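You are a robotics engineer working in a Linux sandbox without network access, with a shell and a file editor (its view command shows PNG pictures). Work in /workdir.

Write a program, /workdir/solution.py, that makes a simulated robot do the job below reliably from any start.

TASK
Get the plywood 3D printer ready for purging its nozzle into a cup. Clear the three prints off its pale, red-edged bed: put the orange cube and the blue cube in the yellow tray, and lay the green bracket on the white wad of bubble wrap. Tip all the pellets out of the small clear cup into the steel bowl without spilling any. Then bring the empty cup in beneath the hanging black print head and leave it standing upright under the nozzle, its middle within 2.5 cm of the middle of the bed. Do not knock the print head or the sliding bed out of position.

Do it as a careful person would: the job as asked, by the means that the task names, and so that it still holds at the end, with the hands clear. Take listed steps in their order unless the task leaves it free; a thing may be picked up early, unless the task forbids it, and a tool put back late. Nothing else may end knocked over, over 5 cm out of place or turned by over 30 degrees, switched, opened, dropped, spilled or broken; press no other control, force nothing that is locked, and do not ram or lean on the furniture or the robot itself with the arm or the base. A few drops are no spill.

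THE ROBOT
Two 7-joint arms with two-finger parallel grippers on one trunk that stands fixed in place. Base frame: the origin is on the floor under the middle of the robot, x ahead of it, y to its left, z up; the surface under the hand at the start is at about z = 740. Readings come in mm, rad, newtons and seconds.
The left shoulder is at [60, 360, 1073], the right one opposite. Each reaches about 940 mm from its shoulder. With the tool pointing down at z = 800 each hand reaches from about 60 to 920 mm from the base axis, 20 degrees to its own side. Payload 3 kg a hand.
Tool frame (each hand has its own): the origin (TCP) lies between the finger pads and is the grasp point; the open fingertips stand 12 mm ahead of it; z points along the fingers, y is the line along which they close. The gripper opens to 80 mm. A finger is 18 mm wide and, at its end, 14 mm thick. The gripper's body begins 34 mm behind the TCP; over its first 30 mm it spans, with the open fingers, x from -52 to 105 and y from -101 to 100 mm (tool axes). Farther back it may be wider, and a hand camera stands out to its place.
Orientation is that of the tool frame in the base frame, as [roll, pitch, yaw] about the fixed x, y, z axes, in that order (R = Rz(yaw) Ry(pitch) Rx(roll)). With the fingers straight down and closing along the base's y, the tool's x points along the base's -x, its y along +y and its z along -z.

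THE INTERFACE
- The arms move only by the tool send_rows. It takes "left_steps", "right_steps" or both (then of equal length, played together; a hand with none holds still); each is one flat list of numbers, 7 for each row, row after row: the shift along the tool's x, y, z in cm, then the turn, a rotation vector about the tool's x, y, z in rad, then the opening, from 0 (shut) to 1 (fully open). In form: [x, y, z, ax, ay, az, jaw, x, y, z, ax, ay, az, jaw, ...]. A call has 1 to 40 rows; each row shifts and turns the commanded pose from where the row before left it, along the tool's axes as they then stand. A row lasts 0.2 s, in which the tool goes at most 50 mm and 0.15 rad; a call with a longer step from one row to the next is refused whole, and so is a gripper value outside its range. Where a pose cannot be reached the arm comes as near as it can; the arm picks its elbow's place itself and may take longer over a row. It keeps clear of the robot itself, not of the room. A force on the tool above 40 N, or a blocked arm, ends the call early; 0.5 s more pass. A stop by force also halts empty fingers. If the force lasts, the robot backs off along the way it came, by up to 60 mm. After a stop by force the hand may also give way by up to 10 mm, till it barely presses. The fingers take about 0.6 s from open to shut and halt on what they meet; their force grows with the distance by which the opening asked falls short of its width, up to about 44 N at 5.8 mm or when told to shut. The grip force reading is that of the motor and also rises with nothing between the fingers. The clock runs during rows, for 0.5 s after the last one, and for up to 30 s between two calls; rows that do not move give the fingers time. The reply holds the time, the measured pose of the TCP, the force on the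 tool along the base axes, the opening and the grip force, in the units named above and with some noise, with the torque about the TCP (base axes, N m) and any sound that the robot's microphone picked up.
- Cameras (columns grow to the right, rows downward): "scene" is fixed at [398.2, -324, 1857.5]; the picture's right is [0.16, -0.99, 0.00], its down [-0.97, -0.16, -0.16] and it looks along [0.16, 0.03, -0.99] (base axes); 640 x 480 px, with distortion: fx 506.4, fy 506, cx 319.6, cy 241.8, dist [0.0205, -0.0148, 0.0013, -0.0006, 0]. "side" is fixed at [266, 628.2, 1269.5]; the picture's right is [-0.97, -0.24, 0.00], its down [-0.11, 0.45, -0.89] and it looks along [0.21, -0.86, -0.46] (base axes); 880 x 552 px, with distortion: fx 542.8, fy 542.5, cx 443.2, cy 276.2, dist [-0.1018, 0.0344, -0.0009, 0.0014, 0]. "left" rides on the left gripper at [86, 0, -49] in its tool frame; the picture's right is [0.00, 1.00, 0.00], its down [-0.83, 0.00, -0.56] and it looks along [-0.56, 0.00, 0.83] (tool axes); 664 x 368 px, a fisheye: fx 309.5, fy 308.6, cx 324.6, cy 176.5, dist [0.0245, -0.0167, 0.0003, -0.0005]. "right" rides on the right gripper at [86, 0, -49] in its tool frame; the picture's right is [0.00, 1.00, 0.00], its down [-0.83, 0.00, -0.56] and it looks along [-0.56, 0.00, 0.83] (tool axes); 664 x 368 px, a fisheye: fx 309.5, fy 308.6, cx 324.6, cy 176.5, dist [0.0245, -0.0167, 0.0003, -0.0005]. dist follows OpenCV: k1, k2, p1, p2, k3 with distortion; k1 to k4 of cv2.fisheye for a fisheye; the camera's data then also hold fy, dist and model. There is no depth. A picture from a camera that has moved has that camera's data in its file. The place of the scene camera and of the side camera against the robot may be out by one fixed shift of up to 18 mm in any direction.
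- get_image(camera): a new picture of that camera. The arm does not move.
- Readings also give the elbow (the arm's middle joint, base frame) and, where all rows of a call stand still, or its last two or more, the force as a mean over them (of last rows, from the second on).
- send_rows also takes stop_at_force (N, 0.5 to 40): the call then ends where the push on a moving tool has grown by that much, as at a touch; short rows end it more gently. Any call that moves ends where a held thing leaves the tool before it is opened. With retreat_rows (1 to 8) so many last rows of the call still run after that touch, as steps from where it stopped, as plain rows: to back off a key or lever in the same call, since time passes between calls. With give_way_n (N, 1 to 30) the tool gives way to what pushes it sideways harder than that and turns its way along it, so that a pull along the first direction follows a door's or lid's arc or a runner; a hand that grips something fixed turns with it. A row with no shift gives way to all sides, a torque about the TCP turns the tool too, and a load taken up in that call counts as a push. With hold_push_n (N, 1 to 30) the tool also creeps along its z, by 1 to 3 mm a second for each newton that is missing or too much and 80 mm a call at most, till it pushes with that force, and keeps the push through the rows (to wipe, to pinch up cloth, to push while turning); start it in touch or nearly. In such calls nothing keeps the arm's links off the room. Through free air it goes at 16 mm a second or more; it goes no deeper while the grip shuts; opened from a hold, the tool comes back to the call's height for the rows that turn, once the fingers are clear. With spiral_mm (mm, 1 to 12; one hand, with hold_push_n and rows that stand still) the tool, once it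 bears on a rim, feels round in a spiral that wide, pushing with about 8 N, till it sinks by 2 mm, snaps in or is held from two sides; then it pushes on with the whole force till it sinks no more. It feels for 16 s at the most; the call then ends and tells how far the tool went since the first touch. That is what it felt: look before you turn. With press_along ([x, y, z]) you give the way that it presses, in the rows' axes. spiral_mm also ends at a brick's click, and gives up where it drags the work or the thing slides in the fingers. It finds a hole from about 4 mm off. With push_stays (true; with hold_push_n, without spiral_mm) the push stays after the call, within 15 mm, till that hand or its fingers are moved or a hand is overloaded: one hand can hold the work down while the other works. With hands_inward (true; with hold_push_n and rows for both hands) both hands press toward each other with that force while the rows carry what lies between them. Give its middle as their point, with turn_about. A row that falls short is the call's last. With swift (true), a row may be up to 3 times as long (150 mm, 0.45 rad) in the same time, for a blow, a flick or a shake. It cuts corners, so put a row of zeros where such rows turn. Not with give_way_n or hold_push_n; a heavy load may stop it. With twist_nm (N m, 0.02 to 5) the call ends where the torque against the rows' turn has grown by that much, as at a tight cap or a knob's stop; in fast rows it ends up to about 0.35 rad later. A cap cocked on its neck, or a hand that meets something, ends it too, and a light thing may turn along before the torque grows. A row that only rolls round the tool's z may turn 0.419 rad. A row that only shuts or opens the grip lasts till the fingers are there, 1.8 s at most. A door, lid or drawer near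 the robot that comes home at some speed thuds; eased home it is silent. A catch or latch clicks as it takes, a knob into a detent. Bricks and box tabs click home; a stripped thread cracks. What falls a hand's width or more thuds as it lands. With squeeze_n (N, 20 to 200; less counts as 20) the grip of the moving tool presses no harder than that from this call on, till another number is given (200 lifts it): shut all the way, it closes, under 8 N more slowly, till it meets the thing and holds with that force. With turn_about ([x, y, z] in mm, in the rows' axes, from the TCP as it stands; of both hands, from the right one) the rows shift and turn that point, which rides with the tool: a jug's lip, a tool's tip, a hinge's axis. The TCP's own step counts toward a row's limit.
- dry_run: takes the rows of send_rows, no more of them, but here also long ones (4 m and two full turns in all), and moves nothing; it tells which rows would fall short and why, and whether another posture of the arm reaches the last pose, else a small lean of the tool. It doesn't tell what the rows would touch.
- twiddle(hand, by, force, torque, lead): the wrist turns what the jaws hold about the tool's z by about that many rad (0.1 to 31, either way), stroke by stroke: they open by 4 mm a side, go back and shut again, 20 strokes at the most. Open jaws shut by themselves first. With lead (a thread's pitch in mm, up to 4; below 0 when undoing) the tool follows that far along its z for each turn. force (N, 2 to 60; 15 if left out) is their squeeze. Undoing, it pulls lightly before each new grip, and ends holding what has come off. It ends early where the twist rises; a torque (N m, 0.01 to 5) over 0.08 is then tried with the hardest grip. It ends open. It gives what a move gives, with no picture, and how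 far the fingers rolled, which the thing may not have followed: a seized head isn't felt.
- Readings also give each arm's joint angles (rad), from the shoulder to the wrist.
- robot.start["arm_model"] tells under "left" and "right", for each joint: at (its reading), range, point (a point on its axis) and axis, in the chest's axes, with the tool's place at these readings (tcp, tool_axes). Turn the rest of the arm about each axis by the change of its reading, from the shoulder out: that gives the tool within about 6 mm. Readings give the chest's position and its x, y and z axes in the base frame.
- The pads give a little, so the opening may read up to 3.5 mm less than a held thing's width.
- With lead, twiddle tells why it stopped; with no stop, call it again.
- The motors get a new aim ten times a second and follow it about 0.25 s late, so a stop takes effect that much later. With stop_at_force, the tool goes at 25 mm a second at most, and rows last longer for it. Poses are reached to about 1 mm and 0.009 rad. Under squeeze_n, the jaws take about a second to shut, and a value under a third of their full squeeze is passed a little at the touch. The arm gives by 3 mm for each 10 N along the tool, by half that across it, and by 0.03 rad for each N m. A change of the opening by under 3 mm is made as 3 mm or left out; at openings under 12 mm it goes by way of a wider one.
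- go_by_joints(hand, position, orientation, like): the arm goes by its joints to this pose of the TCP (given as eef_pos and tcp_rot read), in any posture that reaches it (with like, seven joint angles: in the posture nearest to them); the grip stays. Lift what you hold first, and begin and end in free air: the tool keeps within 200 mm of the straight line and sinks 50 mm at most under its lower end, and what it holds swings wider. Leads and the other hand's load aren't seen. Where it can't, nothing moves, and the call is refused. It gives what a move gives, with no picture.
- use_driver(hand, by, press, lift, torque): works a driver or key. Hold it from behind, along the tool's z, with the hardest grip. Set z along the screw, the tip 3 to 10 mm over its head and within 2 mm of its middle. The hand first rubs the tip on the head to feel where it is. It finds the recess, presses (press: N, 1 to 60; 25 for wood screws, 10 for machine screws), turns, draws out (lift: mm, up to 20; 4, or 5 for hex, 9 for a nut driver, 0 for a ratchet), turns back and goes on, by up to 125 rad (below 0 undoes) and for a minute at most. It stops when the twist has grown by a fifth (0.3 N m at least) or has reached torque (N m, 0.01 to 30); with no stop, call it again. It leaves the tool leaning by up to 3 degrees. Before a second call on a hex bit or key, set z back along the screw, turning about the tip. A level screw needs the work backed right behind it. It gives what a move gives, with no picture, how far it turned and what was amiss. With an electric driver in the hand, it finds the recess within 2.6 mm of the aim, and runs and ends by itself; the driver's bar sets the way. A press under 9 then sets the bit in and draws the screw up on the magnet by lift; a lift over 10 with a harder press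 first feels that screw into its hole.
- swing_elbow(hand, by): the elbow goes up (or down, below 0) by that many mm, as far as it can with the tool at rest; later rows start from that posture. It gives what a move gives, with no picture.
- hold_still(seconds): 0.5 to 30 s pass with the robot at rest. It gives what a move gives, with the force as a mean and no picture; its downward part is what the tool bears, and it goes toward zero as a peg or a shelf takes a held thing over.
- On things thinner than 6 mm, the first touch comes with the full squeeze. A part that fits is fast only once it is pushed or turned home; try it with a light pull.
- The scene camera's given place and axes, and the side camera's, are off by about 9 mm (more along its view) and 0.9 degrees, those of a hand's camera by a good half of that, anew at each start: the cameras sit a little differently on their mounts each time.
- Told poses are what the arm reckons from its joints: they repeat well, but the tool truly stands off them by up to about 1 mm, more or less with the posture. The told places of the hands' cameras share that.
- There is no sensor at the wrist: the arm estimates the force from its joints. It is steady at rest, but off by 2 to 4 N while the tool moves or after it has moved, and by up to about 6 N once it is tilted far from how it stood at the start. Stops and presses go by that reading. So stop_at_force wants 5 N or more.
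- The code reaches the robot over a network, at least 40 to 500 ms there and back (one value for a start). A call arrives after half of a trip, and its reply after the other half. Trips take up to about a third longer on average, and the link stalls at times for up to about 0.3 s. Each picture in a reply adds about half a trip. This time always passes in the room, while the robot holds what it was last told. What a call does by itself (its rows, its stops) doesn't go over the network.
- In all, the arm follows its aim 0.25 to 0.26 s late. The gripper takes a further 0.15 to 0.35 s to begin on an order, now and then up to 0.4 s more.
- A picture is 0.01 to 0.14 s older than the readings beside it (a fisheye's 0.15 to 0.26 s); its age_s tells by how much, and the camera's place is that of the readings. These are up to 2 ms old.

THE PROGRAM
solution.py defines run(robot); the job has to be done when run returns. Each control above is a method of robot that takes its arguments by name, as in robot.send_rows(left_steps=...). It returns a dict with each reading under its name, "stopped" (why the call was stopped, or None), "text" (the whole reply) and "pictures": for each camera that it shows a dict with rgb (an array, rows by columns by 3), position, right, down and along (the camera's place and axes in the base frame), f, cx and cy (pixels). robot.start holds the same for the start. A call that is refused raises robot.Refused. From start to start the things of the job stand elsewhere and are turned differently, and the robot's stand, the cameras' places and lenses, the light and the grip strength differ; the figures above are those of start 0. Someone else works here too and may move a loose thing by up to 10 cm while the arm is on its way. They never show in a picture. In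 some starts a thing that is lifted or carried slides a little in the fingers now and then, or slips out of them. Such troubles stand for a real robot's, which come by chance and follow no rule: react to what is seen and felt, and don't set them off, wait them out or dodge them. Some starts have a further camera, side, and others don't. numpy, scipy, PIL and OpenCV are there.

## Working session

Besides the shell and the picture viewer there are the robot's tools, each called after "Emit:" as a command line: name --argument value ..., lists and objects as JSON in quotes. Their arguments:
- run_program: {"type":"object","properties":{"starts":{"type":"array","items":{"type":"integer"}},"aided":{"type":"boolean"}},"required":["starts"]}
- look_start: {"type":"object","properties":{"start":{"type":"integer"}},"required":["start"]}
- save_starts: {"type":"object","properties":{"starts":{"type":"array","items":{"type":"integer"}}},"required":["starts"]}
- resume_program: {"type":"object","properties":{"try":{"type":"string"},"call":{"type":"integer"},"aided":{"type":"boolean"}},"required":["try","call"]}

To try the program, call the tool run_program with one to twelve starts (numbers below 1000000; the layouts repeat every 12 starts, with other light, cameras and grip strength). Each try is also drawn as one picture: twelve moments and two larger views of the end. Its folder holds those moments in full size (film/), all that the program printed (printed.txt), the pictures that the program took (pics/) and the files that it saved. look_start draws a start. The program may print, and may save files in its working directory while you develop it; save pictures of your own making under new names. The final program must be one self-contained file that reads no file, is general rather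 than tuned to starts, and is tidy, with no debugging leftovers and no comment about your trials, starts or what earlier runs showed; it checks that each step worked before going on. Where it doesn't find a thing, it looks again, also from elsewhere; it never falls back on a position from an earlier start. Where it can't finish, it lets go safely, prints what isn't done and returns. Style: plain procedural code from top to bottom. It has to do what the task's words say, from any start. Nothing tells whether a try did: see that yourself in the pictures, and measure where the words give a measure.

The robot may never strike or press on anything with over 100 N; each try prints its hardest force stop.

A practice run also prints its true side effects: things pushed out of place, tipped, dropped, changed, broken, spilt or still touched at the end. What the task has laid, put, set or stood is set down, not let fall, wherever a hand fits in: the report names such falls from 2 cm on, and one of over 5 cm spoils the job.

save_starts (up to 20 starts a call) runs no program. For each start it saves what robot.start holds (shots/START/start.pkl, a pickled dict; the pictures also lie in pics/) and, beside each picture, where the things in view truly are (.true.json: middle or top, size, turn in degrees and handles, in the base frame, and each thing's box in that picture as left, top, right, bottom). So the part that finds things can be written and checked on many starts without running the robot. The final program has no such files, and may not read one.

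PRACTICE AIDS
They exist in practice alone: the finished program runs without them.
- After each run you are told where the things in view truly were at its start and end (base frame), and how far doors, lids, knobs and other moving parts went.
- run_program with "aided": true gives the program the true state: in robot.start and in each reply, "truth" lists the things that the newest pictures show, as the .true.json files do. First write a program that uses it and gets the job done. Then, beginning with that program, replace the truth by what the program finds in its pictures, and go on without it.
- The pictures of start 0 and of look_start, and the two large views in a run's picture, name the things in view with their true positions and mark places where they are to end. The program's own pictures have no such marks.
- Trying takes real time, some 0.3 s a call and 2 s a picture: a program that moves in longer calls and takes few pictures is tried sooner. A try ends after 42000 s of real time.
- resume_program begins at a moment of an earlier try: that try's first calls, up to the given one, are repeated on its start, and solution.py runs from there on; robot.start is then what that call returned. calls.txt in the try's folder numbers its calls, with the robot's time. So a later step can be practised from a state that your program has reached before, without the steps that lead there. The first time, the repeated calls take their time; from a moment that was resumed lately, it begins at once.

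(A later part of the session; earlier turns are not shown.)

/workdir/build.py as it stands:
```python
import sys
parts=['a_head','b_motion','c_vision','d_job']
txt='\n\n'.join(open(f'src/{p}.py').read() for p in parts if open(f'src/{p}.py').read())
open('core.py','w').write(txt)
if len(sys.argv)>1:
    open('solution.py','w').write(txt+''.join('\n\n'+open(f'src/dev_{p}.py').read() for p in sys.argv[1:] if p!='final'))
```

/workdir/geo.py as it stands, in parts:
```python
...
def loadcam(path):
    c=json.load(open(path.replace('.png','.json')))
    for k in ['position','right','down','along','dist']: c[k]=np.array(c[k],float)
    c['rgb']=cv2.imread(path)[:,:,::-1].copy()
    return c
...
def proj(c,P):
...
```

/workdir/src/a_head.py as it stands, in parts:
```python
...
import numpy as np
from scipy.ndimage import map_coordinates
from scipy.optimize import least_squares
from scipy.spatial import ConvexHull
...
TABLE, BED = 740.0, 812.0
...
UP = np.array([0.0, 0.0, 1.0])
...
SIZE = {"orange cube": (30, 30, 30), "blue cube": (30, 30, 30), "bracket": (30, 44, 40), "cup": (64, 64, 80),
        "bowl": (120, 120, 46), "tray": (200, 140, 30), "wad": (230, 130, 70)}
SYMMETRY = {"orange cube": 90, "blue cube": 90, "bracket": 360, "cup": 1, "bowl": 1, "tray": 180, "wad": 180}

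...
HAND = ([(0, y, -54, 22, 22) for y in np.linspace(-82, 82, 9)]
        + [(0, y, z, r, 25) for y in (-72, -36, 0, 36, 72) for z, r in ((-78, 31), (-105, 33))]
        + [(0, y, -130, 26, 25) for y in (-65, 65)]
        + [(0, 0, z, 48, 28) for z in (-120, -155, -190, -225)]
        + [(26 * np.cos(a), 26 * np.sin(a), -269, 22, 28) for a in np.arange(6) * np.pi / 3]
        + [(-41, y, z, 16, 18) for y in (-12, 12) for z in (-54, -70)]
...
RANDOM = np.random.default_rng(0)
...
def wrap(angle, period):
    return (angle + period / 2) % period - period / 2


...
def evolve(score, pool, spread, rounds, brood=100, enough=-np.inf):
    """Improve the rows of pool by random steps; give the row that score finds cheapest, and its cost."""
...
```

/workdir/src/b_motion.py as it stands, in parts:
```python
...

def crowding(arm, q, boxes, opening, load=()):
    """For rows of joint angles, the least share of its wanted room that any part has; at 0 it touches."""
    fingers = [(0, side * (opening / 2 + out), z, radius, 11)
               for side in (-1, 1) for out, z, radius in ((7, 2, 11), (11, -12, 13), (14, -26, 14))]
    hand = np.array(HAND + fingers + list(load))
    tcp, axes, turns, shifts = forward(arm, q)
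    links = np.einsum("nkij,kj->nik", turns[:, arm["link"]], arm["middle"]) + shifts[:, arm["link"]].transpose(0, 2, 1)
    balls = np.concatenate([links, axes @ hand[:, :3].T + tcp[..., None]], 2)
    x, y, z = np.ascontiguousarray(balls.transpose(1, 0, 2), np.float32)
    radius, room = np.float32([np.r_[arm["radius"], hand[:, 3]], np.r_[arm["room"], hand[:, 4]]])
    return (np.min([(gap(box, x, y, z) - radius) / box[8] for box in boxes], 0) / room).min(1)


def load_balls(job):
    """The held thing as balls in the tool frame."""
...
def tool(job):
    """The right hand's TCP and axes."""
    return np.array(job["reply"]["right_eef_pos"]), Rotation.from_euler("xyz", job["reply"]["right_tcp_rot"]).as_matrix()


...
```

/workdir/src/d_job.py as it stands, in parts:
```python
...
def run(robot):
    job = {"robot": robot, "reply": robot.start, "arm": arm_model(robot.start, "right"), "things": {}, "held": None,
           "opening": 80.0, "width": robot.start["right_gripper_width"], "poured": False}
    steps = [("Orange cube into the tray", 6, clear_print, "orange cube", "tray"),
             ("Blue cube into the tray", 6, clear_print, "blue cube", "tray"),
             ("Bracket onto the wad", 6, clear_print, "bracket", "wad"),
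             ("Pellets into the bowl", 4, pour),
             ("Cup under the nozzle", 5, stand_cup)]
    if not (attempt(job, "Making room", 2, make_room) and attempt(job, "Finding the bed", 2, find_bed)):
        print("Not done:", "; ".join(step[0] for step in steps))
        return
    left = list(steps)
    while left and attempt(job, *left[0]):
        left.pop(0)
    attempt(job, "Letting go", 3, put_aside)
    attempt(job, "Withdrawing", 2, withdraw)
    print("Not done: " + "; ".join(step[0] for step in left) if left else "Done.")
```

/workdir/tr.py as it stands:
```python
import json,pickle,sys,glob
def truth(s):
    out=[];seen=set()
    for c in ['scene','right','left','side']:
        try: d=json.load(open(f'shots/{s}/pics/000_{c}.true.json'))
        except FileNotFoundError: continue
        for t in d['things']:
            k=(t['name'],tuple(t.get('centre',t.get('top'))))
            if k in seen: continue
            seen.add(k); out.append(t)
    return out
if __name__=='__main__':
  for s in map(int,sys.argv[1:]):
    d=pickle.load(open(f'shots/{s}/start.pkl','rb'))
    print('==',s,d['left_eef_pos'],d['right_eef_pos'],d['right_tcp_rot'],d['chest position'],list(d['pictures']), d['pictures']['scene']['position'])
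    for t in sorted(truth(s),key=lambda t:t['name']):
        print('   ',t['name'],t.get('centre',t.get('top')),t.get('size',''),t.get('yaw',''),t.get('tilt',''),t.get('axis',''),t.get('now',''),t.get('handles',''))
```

View /workdir/tmp/m.png

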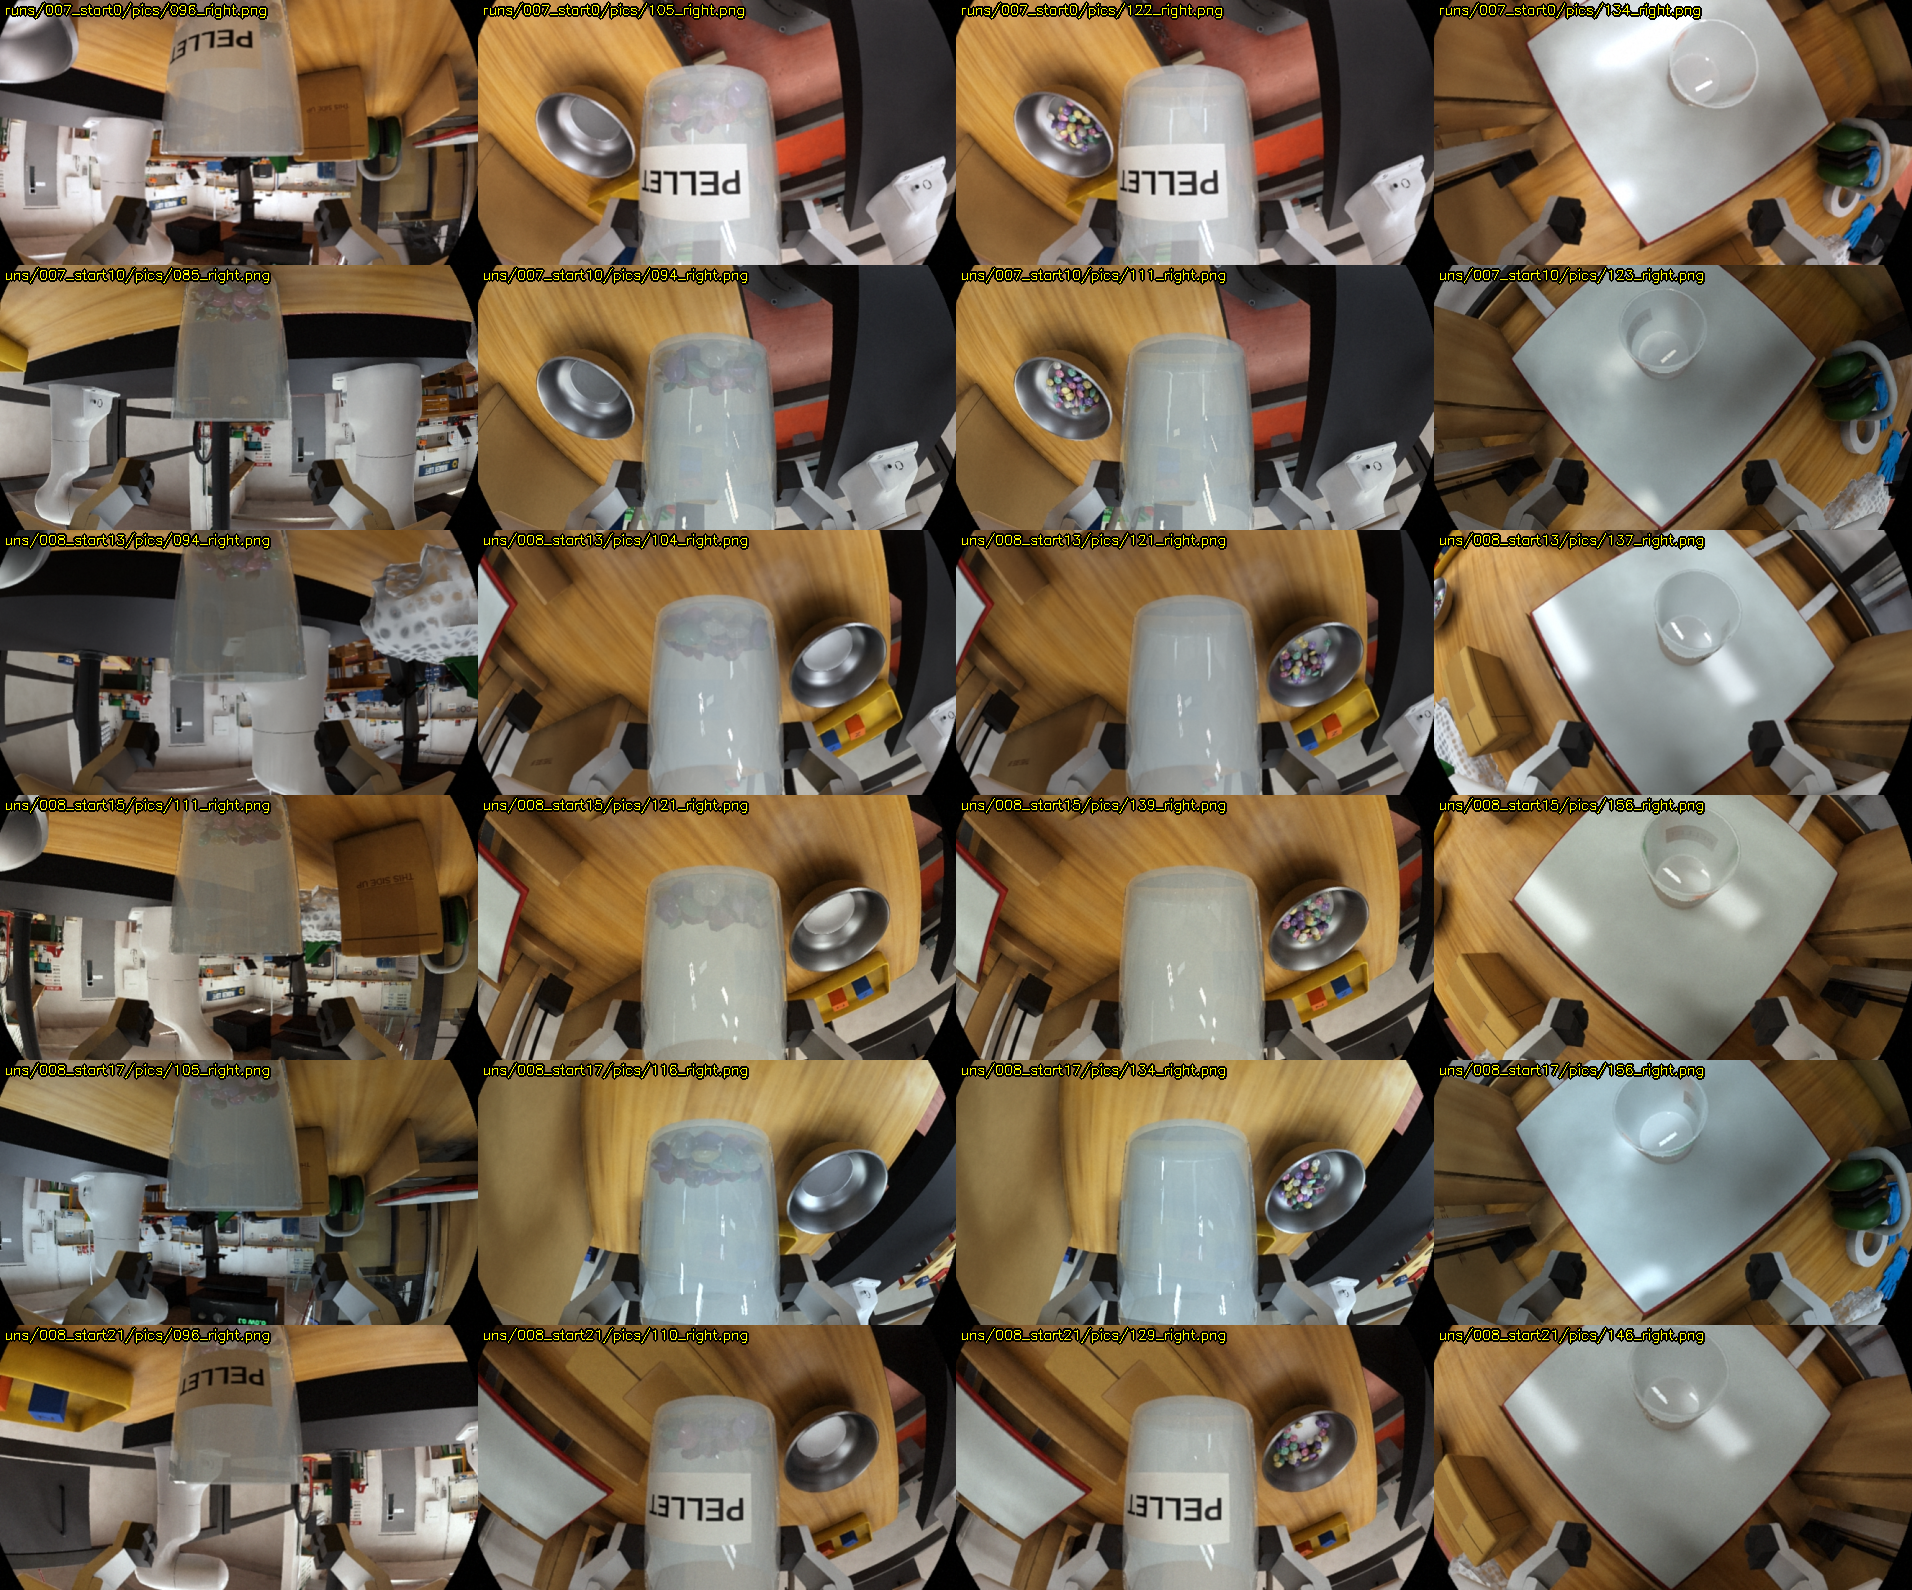

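```bash
cd /workdir; cat > data.py <<'E'
import pickle,glob,numpy as np
from geo import loadcam
def runs(pat='runs/00[78]_*'):
    return sorted(glob.glob(pat),key=lambda d:(d[:8],int(d.split('start')[1])))
def shots(d,cam='right'):
    M=pickle.load(open(d+'/meta.pkl','rb'))['meta']
    F=[f for f in sorted(glob.glob(f'{d}/pics/*_{cam}.png')) if '/000_' not in f]
    M=[m for m in M if m['camera']==cam]
    assert len(F)==len(M),(d,len(F),len(M))
    return list(zip(F,M))
E
cat > c1.py <<'E'
from data import *; from geo import *; import cv2
import matplotlib; matplotlib.use('Agg'); import matplotlib.pyplot as P
fig,ax=P.subplots(1,2,figsize=(18,9))
col={'orange cube':'r','blue cube':'b','bracket':'g','tray':'y','bed':'c','wad':'m','bowl':'k','cup':'purple','wood':'saddlebrown'}
for d in runs():
    ref=None; out=[]
    for f,m in shots(d):
        c=loadcam(f); im=cv2.GaussianBlur(c['rgb'].astype(np.float32),(0,0),1)+4; T=m['truth']; pts={}
        for n in m['seen']:
            if n==m['held']: continue
            t=T[n]; r={'bed':120,'tray':55,'wad':35,'bowl':35,'cup':15}.get(n,8); g=np.random.uniform(-r,r,(60,3))*[1,1,0]+t['centre']
            if n=='bracket': g[:,2]-=12
            pts[n]=g
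        pts['wood']=np.random.uniform(-1,1,(60,3))*[50,120,0]+[T['bed']['centre'][0]-170,T['bed']['centre'][1]+330,740]
        for n in sorted(pts,key=lambda n:n!='bed'):
            uv=proj(c,pts[n]); ok=(uv[:,0]>30)&(uv[:,0]<630)&(uv[:,1]>2)&(uv[:,1]<262)
            if ok.sum()<(30 if n!='bed' else 10) or m['held']=='cup': continue
            px=im[uv[ok,1].astype(int),uv[ok,0].astype(int)]; v=np.median(px,0)
            if n=='bed':
                if ref is None: ref=v/v.mean()
                out.append('%.2f,%.2f'%(v[0]/v[1],v[2]/v[1]))
            for a,w in zip(ax,(v,v/ref)): a.plot(np.log(w[0]/w[1]),np.log(w[2]/w[1]),'.',color=col[n])
    print(d,' '.join(out))
for a in ax: a.grid()
P.tight_layout(); P.savefig('tmp/m.png',dpi=90)
E
python3 c1.py
```

```text
Traceback (most recent call last):
  File "/workdir/c1.py", line 2, in <module>
    import matplotlib; matplotlib.use('Agg'); import matplotlib.pyplot as P
    ^^^^^^^^^^^^^^^^^
ModuleNotFoundError: No module named 'matplotlib'
```

View /workdir/tmp/m.png

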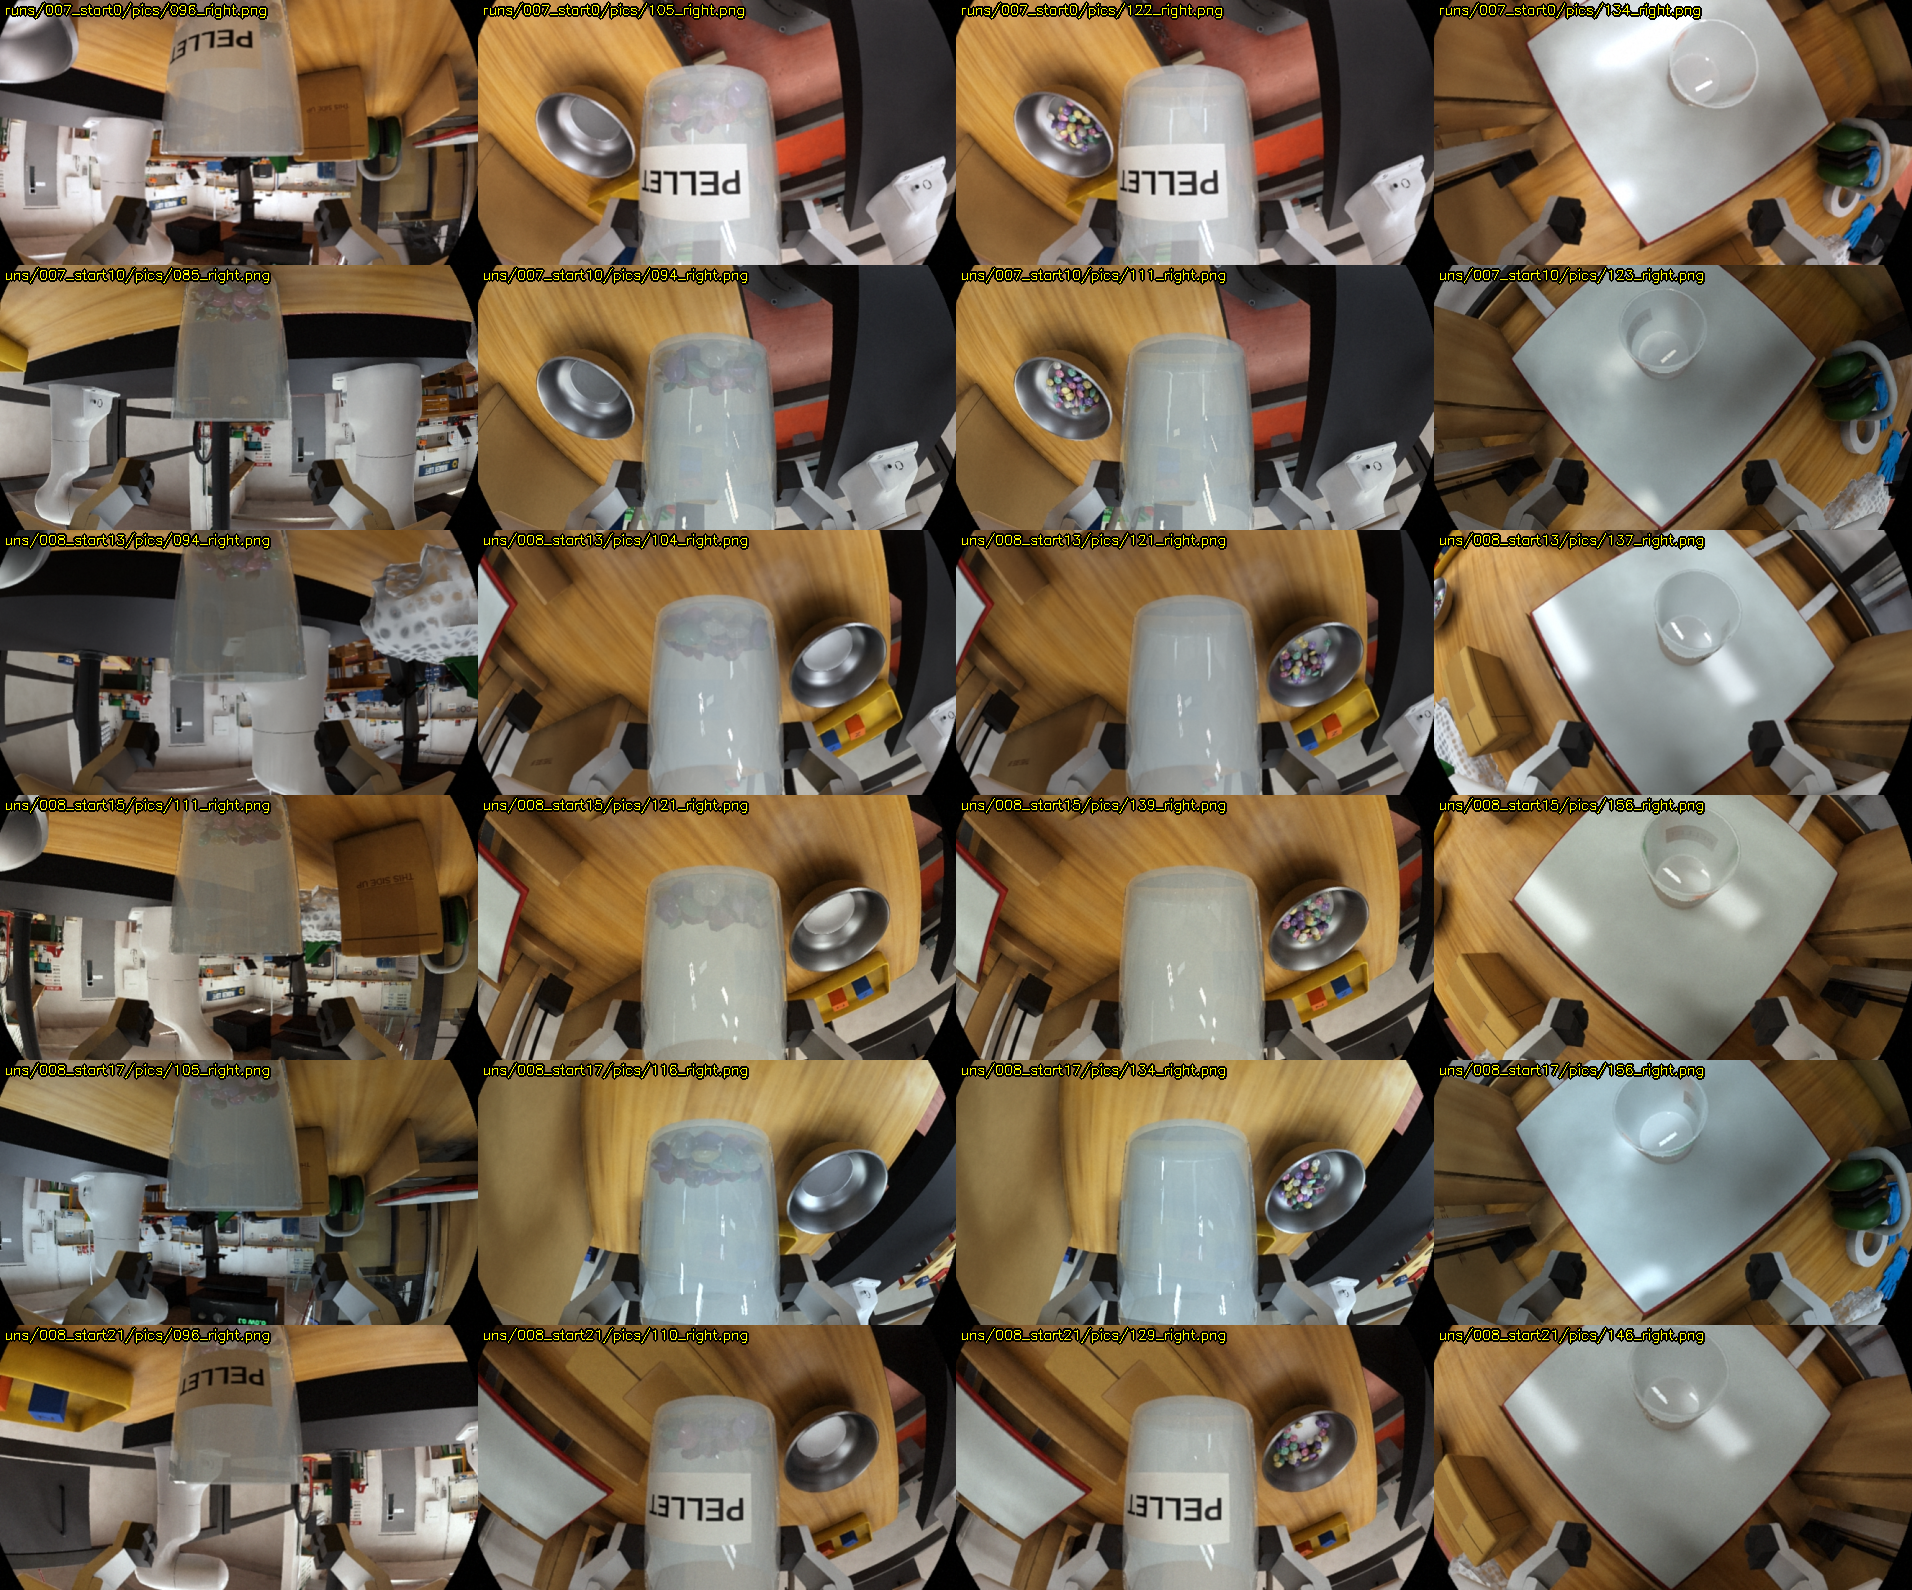

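```bash
cd /workdir; rm -f tmp/m.png; python3 - <<'E'
s=open('c1.py').read()
s=s.replace("import matplotlib; matplotlib.use('Agg'); import matplotlib.pyplot as P\nfig,ax=P.subplots(1,2,figsize=(18,9))\n","ax=[np.full((640,640,3),255,np.uint8) for _ in range(2)]\nfor a in ax: a[::80]=200; a[:,::80]=200; a[320]=0; a[:,320]=0\n")
s=s.replace("col={'orange cube':'r','blue cube':'b','bracket':'g','tray':'y','bed':'c','wad':'m','bowl':'k','cup':'purple','wood':'saddlebrown'}","col={'orange cube':(0,0,255),'blue cube':(255,0,0),'bracket':(0,160,0),'tray':(0,220,220),'bed':(255,200,0),'wad':(255,0,255),'bowl':(0,0,0),'cup':(160,160,160),'wood':(20,70,140)}")
s=s.replace("a.plot(np.log(w[0]/w[1]),np.log(w[2]/w[1]),'.',color=col[n])","cv2.circle(a,(int(320+160*np.log(w[0]/w[1])),int(320-160*np.log(w[2]/w[1]))),2,col[n],-1)")
s=s.replace("for a in ax: a.grid()\nP.tight_layout(); P.savefig('tmp/m.png',dpi=90)","cv2.imwrite('tmp/m.png',np.hstack(ax))").replace("' '.join(out)","' '.join(out[:9])")
open('c1.py','w').write(s)
E
python3 c1.py
```

```text
runs/007_start0 0.98,0.99 0.99,1.00 0.98,0.99 1.00,0.98 0.98,1.00 0.99,1.00 0.98,0.99 0.98,0.99 1.00,0.99
runs/007_start4 0.90,1.01 0.90,1.01 0.91,1.00
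runs/007_start8 0.91,1.01 0.91,1.02 0.91,1.02 0.91,1.01 0.90,1.01 0.90,1.03 0.92,1.01
runs/007_start10 0.94,0.99 0.93,0.99 0.92,1.00 0.92,1.01 0.93,1.01 0.92,1.00 0.93,1.00
runs/008_start13 0.95,1.01 0.93,1.01 0.94,1.00 0.93,0.99 0.94,0.99 0.94,1.01 0.95,1.00
runs/008_start14 0.93,1.00 0.93,1.01 0.92,1.01 0.93,1.00 0.92,1.00 0.92,1.00 0.93,1.00 0.92,1.00 0.93,1.00
runs/008_start15 0.98,0.94 0.99,0.93 1.06,0.93 0.96,0.94 0.95,0.94 0.96,0.94 0.97,0.93
runs/008_start17 0.87,1.04 0.88,1.04 0.89,1.04 0.88,1.04 0.89,1.04 0.88,1.03 0.87,1.04 0.88,1.03
runs/008_start18 0.93,1.01 0.94,1.02 0.99,1.00 0.94,1.00 0.92,1.02 0.94,1.02 0.93,1.02 0.94,1.01 0.93,1.02
runs/008_start19 0.96,0.98 0.96,0.99 0.95,0.99 0.95,0.98
runs/008_start21 0.98,0.96 0.96,0.98 0.96,0.97 0.97,0.96 0.96,0.98 0.96,0.98 0.97,0.96
runs/008_start23 0.92,1.03 0.90,1.02 0.93,1.02 0.91,1.02 0.90,1.02 0.90,1.02
```

View /workdir/tmp/m.png

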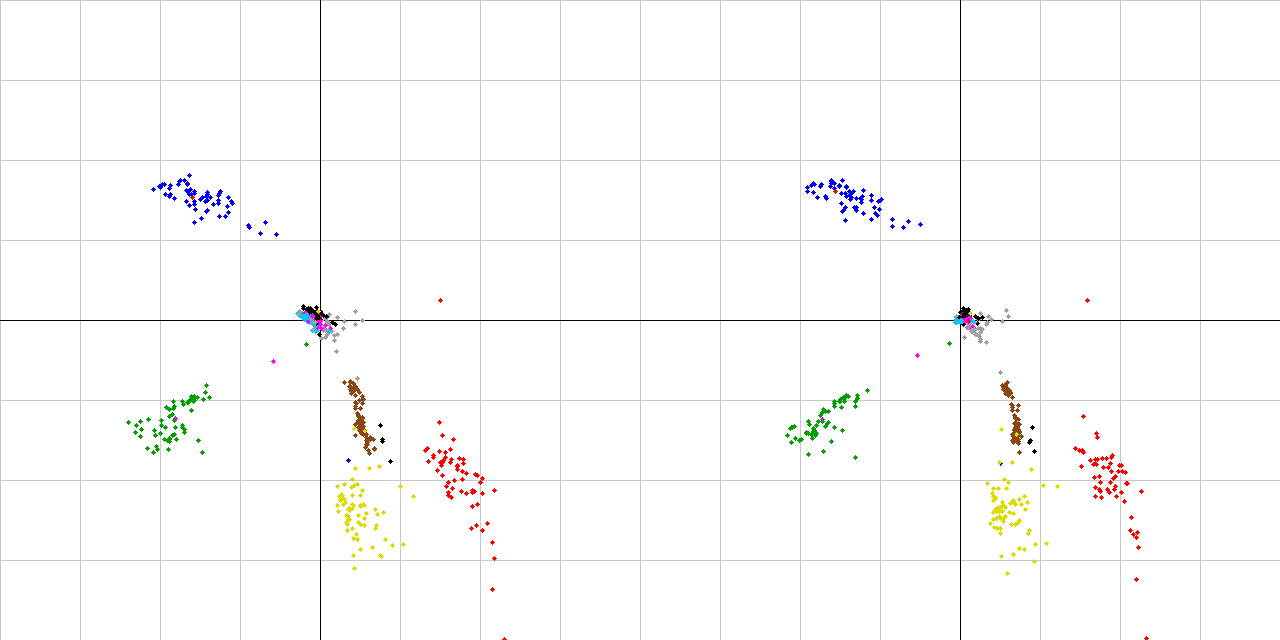

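```bash
cd /workdir
cat > src/c_vision.py <<'E'
# ---------------------------------------------------------------- seeing

def solid_edges(corners):
    """Short pieces of the edges of a convex solid: middle, step, and the normals of the two faces that meet there."""
    corners = np.array(corners, float)
    hull, spacing, pieces = ConvexHull(corners), np.ptp(corners, axis=0).max() ** 0.5, []
    for face, k in np.ndindex(hull.neighbors.shape):
        one, other = hull.equations[[face, hull.neighbors[face, k]], :3]
        if hull.neighbors[face, k] < face and one @ other < 0.9999:
            start, end = sorted(corners[np.delete(hull.simplices[face], k)], key=np.cross(one, other).dot)
            count = int(np.linalg.norm(end - start) / spacing) + 1
            pieces += [(start + (end - start) * (i + 0.5) / count, (end - start) / count, one, other) for i in range(count)]
    return np.float32(pieces)


def shapes(name):
    """The ways in which a thing can lie, each as its size and its edges."""
    if name == "bracket":
        upright = [(x, y, z) for x in (-15, 15) for y, z in ((-22, 0), (22, 0), (22, 40), (18, 40), (-22, 4))]
        on_side = [(x, y, z) for z in (0, 30) for x, y in ((-21, 21), (21, 21), (21, -21), (17, -21), (-21, 17))]
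        on_face = [(x, y, z) for x in (-15, 15) for y, z in ((-27, 0), (-30, 3), (0, 32), (30, 3), (27, 0))]
        return [(SIZE[name], solid_edges(upright)), ((42, 42, 30), solid_edges(on_side)), ((30, 60, 32), solid_edges(on_face))]
    corners = []
    for length, width, radius, height in SECTIONS[name]:
        around = np.radians(np.arange(7.5, 360, 15))
        corners += [((length / 2 - radius) * np.sign(x) + radius * x, (width / 2 - radius) * np.sign(y) + radius * y, height)
                    for x, y in zip(np.cos(around), np.sin(around))]
    edges = solid_edges(np.unique(corners, axis=0))
    if name == "cup":  # its rim shows all round
        edges[edges[:, 0, 2] == SIZE[name][2], 2:] = UP, -UP
    return [(SIZE[name], edges)]


def ramp(value, low, high):
    return np.float32(np.clip((value - low) / (high - low), 0, 1))


def take_picture(job):
    """The hand camera's picture and data, with each thing's colour, the edges and what the hand leaves in sight."""
    view = dict(job["robot"].get_image(camera="right")["pictures"]["right"])
    view["rgb"] = cv2.GaussianBlur(np.float32(view["rgb"] / job["white"]), (0, 0), 0.7)
    red, green, blue = np.log(view["rgb"] + 5).transpose(2, 0, 1)
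    red, blue, light = red - green, blue - green, view["rgb"][..., 2]
    grey = ramp(np.hypot(red, blue), 0.4, 0.2)
    view["colour"] = {"orange cube": ramp(red, 0.45, 0.65) * ramp(blue + 0.3 * red, 0.05, -0.1),
                      "blue cube": ramp(blue - 0.3 * abs(red), 0.1, 0.3), "bracket": ramp(np.maximum(red, blue), -0.08, -0.25),
                      "tray": ramp(blue + 1.7 * abs(red), -0.2, -0.45), "wad": grey * ramp(light, 60, 100),
                      "bed": grey * ramp(light, 40, 80), "bowl": grey, "cup": ramp(red - blue, 0.7, 0.35) * ramp(light, 25, 50)}

    tone = np.log(view["rgb"] + 40)
    slope = cv2.Sobel(tone, -1, 1, 0, scale=1 / 8) + 1j * cv2.Sobel(tone, -1, 0, 1, scale=1 / 8)
    doubled = (slope ** 2).mean(2)  # the same for a rising and a falling slope, and so for both sides of a line
    around = 3 * cv2.GaussianBlur((abs(slope) ** 2).mean(2), (0, 0), 4) + 0.008 ** 2
    view["edges"] = cv2.GaussianBlur(np.dstack([doubled.real, doubled.imag]), (0, 0), 1) / around[..., None]

    row, column = np.indices(light.shape)
    right, down = (column - view["cx"]) / view["f"], (row - view["cy"]) / view["fy"]
    angle, (eye, axes), (tcp, hand) = np.hypot(right, down), camera_pose(job, view), tool(job)
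    rays = np.dstack([right * np.sinc(angle / np.pi), down * np.sinc(angle / np.pi), np.cos(angle)]) @ axes.T
    view["open"] = np.float32(angle * view["f"] < 0.49 * light.shape[1])
    for ball in finger_balls(job["width"]) + load_balls(job):
        middle = tcp + hand @ ball[:3] - eye
        view["open"][rays @ middle > np.sqrt(middle @ middle - ball[3] ** 2)] = 0
    view["open"] = cv2.erode(view["open"], np.ones((5, 5)), borderValue=0)
    return view


def camera_pose(job, view):
    """The camera's place and axes, put right by how it was found to sit on its mount."""
    axes = Rotation.from_matrix(np.transpose([view["right"], view["down"], view["along"]]))
    return view["position"] + axes.apply(job["mount"][:3]), (axes * Rotation.from_rotvec(job["mount"][3:], True)).as_matrix()


def project(view, rays):
    """Where rays, in the camera's axes, meet the fisheye picture. A pixel is written as column + row * 1j."""
    across = rays[..., 0] + 1j * rays[..., 1]
    angle = np.arctan2(abs(across), rays[..., 2])
    spot = across / (abs(across) + 1e-6) * angle * np.polyval(np.float32([*view["dist"][::-1], 1]), np.minimum(angle, 1.2) ** 2)
    return view["cx"] + view["f"] * spot.real + 1j * (view["cy"] + view["fy"] * spot.imag)


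def sample(image, pixels):
    return cv2.remap(image, np.float32(pixels.real), np.float32(pixels.imag), cv2.INTER_LINEAR)


def outline(job, view, edges, at, turn):
    """For rows of places of a solid: the pixels of its edges, their outward normals and their share of its outline."""
    eye, axes = camera_pose(job, view)
    turned = Rotation.from_euler("z", turn[:, None], degrees=True).as_matrix()
    rays, to_camera = edges[:, 0] + np.float32((at - eye)[:, None] @ turned), np.float32(turned.transpose(0, 2, 1) @ axes)
    one, other = np.einsum("nmi,mki->knm", rays, edges[:, 2:])
    pixels = project(view, rays @ to_camera)
    along = project(view, (rays + edges[:, 1] / 10) @ to_camera) - pixels + 1e-6
    share = abs(along) * (one * other < 0) + 1e-12
    return pixels, 1j * along / abs(along) * np.sign(other), share / share.sum(1, keepdims=True)


def contrast(view, name, pixels, normals):
    """How much these pixels look like the border of a thing, from 0 to 1."""
    edge = sample(view["edges"], pixels)
    edge = edge[..., 0] * (normals ** 2).real + edge[..., 1] * (normals ** 2).imag
    if name == "cup":
        return 1.4 * edge
    colour = view["colour"][name]
    return 0.35 * edge + 0.7 * (sample(colour, pixels - 2.5 * normals) - sample(colour, pixels + 2.5 * normals))


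def match(job, view, name, edges, at, turn):
    """How well the picture shows a thing at each of these places, and how much of its outline is in sight."""
    pixels, normals, share = outline(job, view, edges, at, turn)
    middle, colour = (pixels * share).sum(1, keepdims=True), view["colour"][name]
    inside, outside = (sample(colour, middle + (pixels - middle) * part) for part in (0.7, 1.25))
    fit = 0.75 * contrast(view, name, pixels, normals) + 0.25 * inside - 0.1 * outside
    share = share * sample(view["open"], pixels)
    return (share * fit).sum(1) / (share.sum(1) + 1e-6), share.sum(1)


def best_match(job, view, name, edges, place, seeds, rounds):
    """Search from seeds for the settings whose place(settings) matches best; give them, the match and the part in sight."""
    def cost(rows):
        at, turn, doubt = place(rows)
        fit, in_sight = match(job, view, name, edges, at, turn)
        return doubt - (fit - 0.45) * np.sqrt(in_sight)

    pool = np.c_[seeds, np.zeros(len(seeds))]
    best = evolve(cost, pool, np.array([10, 10, 30, 0.08]), rounds, 120)[0]
    best = evolve(cost, best[None], np.array([1.5, 1.5, 4, 0.02]), rounds, 40)[0]
    at, turn, _ = place(best[None])
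    fit, in_sight = match(job, view, name, edges, at, turn)
    return at[0], turn[0], fit[0], in_sight[0]


def locate_bed(job, view):
    """Find the bed's pale square, and take its colour as white."""
    def place(rows):
        return np.c_[rows[:, :2], np.full(len(rows), BED)], wrap(rows[:, 2], 90), 0.0

    seeds = RANDOM.uniform((450, -850, -20), (1050, 150, 20), (3000, 3))
    at, turn, fit, in_sight = best_match(job, view, "bed", shapes("bed")[0][1], place, seeds, 15)
    if fit < 0.6 or in_sight < 0.5:
        raise RuntimeError("the bed is not to be seen")
    job["bed"] = dict(at=at, turn=turn)
    pixels, normals, _ = outline(job, view, shapes("bed")[0][1], at[None], turn[None])
    white = job["white"] * np.median(sample(view["rgb"], pixels - 12 * normals)[0], 0)
    job["white"] = white / white.mean()
    return fit, in_sight


def calibrate(job, views):
    """Fit the bed's place and the camera's seat on its mount to the bed's border in several views."""
    edges = shapes("bed")[0][1]

    def border(settings):
        job["mount"], job["bed"] = settings[:6], dict(at=np.r_[settings[6:8], BED], turn=settings[8])
        return [outline(job, view, edges, job["bed"]["at"][None], settings[8:]) for view in views]

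    def misses(settings, marks):
        off = [((now[0][0] - mark) / normal).real[clear] for now, (mark, normal, clear) in zip(border(settings), marks)]
        return np.concatenate([*off, settings[:3] / 5, settings[3:6] / 0.5])

    settings = np.r_[job["mount"], job["bed"]["at"][:2], job["bed"]["turn"]]
    for reach in 24, 8, 3:
        marks, shifts = [], np.arange(-reach, reach, 0.2)
        for view, (pixels, normals, share) in zip(views, border(settings)):
            across = pixels + normals * shifts[:, None]
            fit = contrast(view, "bed", across, normals) * sample(view["open"], across)
            marks.append((pixels[0] + normals[0] * shifts[fit.argmax(0)], normals[0], (fit.max(0) > 0.7) & (share[0] > 1e-6)))
        result = least_squares(misses, settings, args=(marks,), loss="cauchy", f_scale=reach / 5, jac=lambda x, m: np.transpose([(misses(x + d, m) - misses(x - d, m)) / 0.2 for d in 0.1 * np.eye(9)]))
        settings = result.x
    return misses(settings, marks), [m[2].sum() for m in marks]
E
python3 - <<'E'
s=open('src/a_head.py').read()
s=s.replace('''"bowl": (120, 120, 46), "tray": (200, 140, 30), "wad": (230, 130, 70)}
''','''"bowl": (120, 120, 46), "tray": (200, 140, 30), "wad": (230, 130, 70), "bed": (270, 270, 0)}
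# What shows of each thing, as level sections: length, width, radius of the corners and height.
SECTIONS = {"orange cube": [(30, 30, 0, 0), (30, 30, 0, 30)], "blue cube": [(30, 30, 0, 0), (30, 30, 0, 30)],
            "cup": [(52, 52, 26, 0), (64, 64, 32, 80)], "bowl": [(120, 120, 60, 45), (120, 120, 60, 46)],
            "tray": [(190, 130, 10, 0), (200, 140, 12, 30)], "bed": [(270, 270, 0, -0.1), (270, 270, 0, 0)],
            "wad": [(170, 90, 40, 3), (230, 130, 55, 35), (170, 90, 40, 67)]}
''').replace("from scipy.ndimage import map_coordinates\n","")
open('src/a_head.py','w').write(s)
s=open('src/b_motion.py').read()
s=s.replace('''    fingers = [(0, side * (opening / 2 + out), z, radius, 11)
               for side in (-1, 1) for out, z, radius in ((7, 2, 11), (11, -12, 13), (14, -26, 14))]
    hand = np.array(HAND + fingers + list(load))
''','''    hand = np.array(HAND + finger_balls(opening) + list(load))
''').replace('''def crowding(''','''def finger_balls(opening):
    return [(0, side * (opening / 2 + out), z, radius, 11)
            for side in (-1, 1) for out, z, radius in ((7, 2, 11), (11, -12, 13), (14, -26, 14))]


def crowding(''')
open('src/b_motion.py','w').write(s)
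E
python3 build.py
cat >> data.py <<'E'
import types, core as C
from scipy.spatial.transform import Rotation
def picture(job,f,m):
    c=loadcam(f)
    job['robot']=types.SimpleNamespace(get_image=lambda camera:{'pictures':{camera:c}})
    job.update(reply={'right_eef_pos':m['tool'][0],'right_tcp_rot':Rotation.from_matrix(m['tool'][1]).as_euler('xyz')},**{k:m[k] for k in('held','width','foot','upward','poured')})
    if m['held']: job['things'].setdefault(m['held'],dict(m['things'][m['held']]))
def view(job,f,m):
    picture(job,f,m); return C.take_picture(job)
def true(m,n):
    t=m['truth'][n]; return np.r_[t['centre'][:2],812. if n=='bed' else t.get('foot_top_z',[740.])[0]],float(t.get('yaw',0))
def newjob(): return dict(things={},white=np.ones(3),mount=np.zeros(6))
E
cat > v1.py <<'E'
import os; os.environ['OMP_NUM_THREADS']=os.environ['OPENBLAS_NUM_THREADS']='1'
from data import *; import time
np.set_printoptions(suppress=True,precision=2,linewidth=200)
out={}
for d in runs():
    S=shots(d); job=newjob(); t=time.time()
    r=C.locate_bed(job,view(job,*S[0])); tb=true(S[0][1],'bed')[0]; e0=job['bed']['at']-tb; t1=time.time()-t
    res,n=C.calibrate(job,[view(job,*S[i]) for i in(0,2)])
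    print(d[5:],np.round(r,2),e0[:2],'->',(job['bed']['at']-tb)[:2],'%.2f'%job['bed']['turn'],job['mount'],'res %.2f'%np.median(abs(res)),np.array(n),'t %.1f %.1f'%(t1,time.time()-t))
    out[d]={k:job[k] for k in('white','mount','bed')}
pickle.dump(out,open('tmp/cal.pkl','wb'))
E
python3 v1.py
```

```text
007_start0 [0.9  0.85] [-7.26  3.39] -> [-3.12  3.18] -0.29 [ 1.13  4.3   1.39  0.16 -0.18 -0.11] res 0.20 [53 51] t 0.3 0.5
007_start4 [0.88 0.91] [-1.45  7.1 ] -> [-0.79  0.35] -0.59 [-2.27  1.04 -8.31  0.13 -0.16  0.14] res 0.18 [52 48] t 0.2 0.4
007_start8 [0.92 0.92] [-7.39 -6.44] -> [-2.16 -1.04] -0.38 [ 1.57  4.32  3.03  0.1   0.33 -0.19] res 0.18 [60 47] t 0.2 0.4
007_start10 [0.92 0.91] [-2.9  -5.06] -> [-2.14 -0.81] -0.27 [-0.39  2.26 -6.72  0.32  0.61 -0.06] res 0.19 [57 54] t 0.2 0.4
008_start13 [0.91 0.93] [-2.1   5.25] -> [-2.63 -1.04] 0.00 [-1.31  5.94 -5.98  0.75 -0.39  0.15] res 0.25 [61 46] t 0.2 0.5
008_start14 [0.87 0.91] [-2.46 -9.25] -> [-2.97 -0.37] -0.02 [ 4.14  1.49  6.4   0.13  0.32 -0.11] res 0.19 [58 48] t 0.2 0.4
008_start15 [0.9  0.88] [-0.08  0.83] -> [-1.01  2.68] 0.07 [-2.4  -0.6   1.95  0.02  0.26 -0.06] res 0.18 [53 49] t 0.2 0.4
008_start17 [0.93 0.91] [-7.32  2.89] -> [-1.63  0.65] -0.05 [-0.02  3.15 -2.93 -0.09 -0.02  0.01] res 0.22 [58 50] t 0.2 0.4
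008_start18 [0.93 0.91] [2.32 0.44] -> [-3.19  0.82] 0.20 [-3.78  0.47 -4.89  0.4   0.66  0.69] res 0.22 [57 51] t 0.2 0.5
008_start19 [0.76 0.91] [ 0.82 -0.34] -> [-2.41  1.26] 0.21 [-1.04  2.54 10.5   0.27  0.03  0.08] res 0.31 [50 47] t 0.2 0.5
008_start21 [0.9  0.88] [-4.92  2.35] -> [-3.06 -2.54] -0.74 [-1.55  1.19 -6.17  0.06 -0.06 -0.03] res 0.22 [58 47] t 0.2 0.4
008_start23 [0.7 0.9] [ 9.11 -9.26] -> [-0.7   0.71] 0.21 [ 1.55 -3.71  4.94  0.27  0.46  0.26] res 0.22 [55 48] t 0.2 0.5
```

```bash
cd /workdir; cat > v2.py <<'E'
import os; os.environ['OMP_NUM_THREADS']=os.environ['OPENBLAS_NUM_THREADS']='1'
from data import *; from scipy.optimize import least_squares
np.set_printoptions(suppress=True,precision=2,linewidth=200)
cal=pickle.load(open('tmp/cal.pkl','rb')); E0=C.shapes('bed')[0][1]; ref={}
for d in runs():
    S=shots(d); job={**newjob(),**cal[d]}; tb=true(S[0][1],'bed')[0]
    V=[view(job,*s) for s in S if 'bed' in s[1]['seen'] and not s[1]['held'] and np.allclose(true(s[1],'bed')[0],tb)]
    def border(x):
        job['mount']=x[:6]; E=E0.copy(); E[:,0,0]*=x[8]/270; E[:,0,1]*=x[9]/270
        return [C.outline(job,v,E,(tb+[x[6],x[7],x[10]])[None],np.zeros(1)) for v in V]
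    def miss(x,M): return np.concatenate([((n[0][0]-a)/b).real[c] for n,(a,b,c) in zip(border(x),M)]+[x[:3]/50,x[3:6]/5])
    x=np.r_[job['mount'],0,0,270,270,0]
    for reach in 20,8,3:
        M=[];sh=np.arange(-reach,reach,.1)
        for v,(p,n,s) in zip(V,border(x)):
            ac=p+n*sh[:,None]; f=C.contrast(v,'bed',ac,n)*C.sample(v['open'],ac); M.append((p[0]+n[0]*sh[f.argmax(0)],n[0],(f.max(0)>.7)&(s[0]>1e-6)))
        x=least_squares(miss,x,args=(M,),loss='cauchy',f_scale=reach/5,jac=lambda x,m:np.transpose([(miss(x+e,m)-miss(x-e,m))/.2 for e in .1*np.eye(11)])).x
    print(d[5:],len(V),x[6:],'res %.2f'%np.median(abs(miss(x,M))),x[:6],x[:6]-cal[d]['mount']); ref[d]=x[:6]
print(S[0][1]['truth']['bed']); pickle.dump(ref,open('tmp/ref.pkl','wb'))
E
python3 v2.py
```

```text
007_start0 14 [  0.53   0.53 272.41 272.41  -2.85] res 0.36 [ 0.76 -2.44  1.71 -0.5  -0.26 -0.33] [-0.38 -6.74  0.32 -0.66 -0.08 -0.22]
007_start4 7 [ -0.05   1.26 269.47 270.38  -1.12] res 0.28 [-0.89 -0.12 -6.68  0.13 -0.31 -0.34] [ 1.39 -1.16  1.63  0.   -0.15 -0.48]
007_start8 12 [ -0.53   0.19 269.81 270.05  -1.02] res 0.30 [ 2.88  2.49  4.76  0.02  0.28 -0.69] [ 1.31 -1.83  1.73 -0.08 -0.05 -0.49]
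007_start10 12 [  0.17   0.16 271.38 271.04  -0.88] res 0.29 [-0.78 -1.3  -6.73  0.    0.82 -0.29] [-0.39 -3.56 -0.01 -0.31  0.21 -0.23]
008_start13 12 [ -0.3   -0.85 271.01 271.53  -0.38] res 0.39 [ 0.18  2.04 -6.51  0.39 -0.47 -0.08] [ 1.49 -3.91 -0.53 -0.36 -0.08 -0.23]
008_start14 12 [ -0.72  -0.18 271.82 270.62  -0.01] res 0.39 [ 4.99 -3.12  4.95 -0.45  0.33 -0.08] [ 0.86 -4.61 -1.45 -0.58  0.01  0.03]
008_start15 12 [ -0.17   0.84 270.81 270.66  -0.59] res 0.31 [-1.51 -3.96  1.6  -0.33  0.19  0.1 ] [ 0.89 -3.35 -0.35 -0.35 -0.07  0.16]
008_start17 12 [ -1.15   0.08 270.24 270.57  -0.52] res 0.33 [ 1.24  2.73 -2.97 -0.15 -0.11  0.03] [ 1.26 -0.42 -0.04 -0.06 -0.09  0.02]
008_start18 16 [ -0.86   0.46 270.25 270.98  -2.81] res 0.33 [-1.82 -3.05 -2.44 -0.05  0.61  0.87] [ 1.96 -3.52  2.45 -0.46 -0.05  0.18]
008_start19 5 [ -6.66  -0.97 270.03 269.76  12.39] res 0.33 [-2.92  7.22 -1.74  0.34  0.02  0.21] [ -1.88   4.68 -12.24   0.07  -0.01   0.13]
008_start21 12 [  2.63  -0.86 274.64 272.59  -3.84] res 0.45 [-0.93 -5.44 -4.25 -0.41  0.15 -0.81] [ 0.62 -6.63  1.92 -0.47  0.21 -0.78]
008_start23 10 [  0.28   0.9  273.62 271.5   -0.31] res 0.23 [ 3.5  -5.88  3.72  0.04  0.34  0.31] [ 1.95 -2.17 -1.22 -0.23 -0.13  0.05]
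{'name': 'plywood printer bed', 'centre': [695.0, -455.0, 804.0], 'handles': [[555.0, -455.0, 807.0]], 'moves': 'slides', 'axis': [-1.0, 0.0, 0.0], 'now': 60.0, 'shut_open': [-60.0, 60.0]}
```

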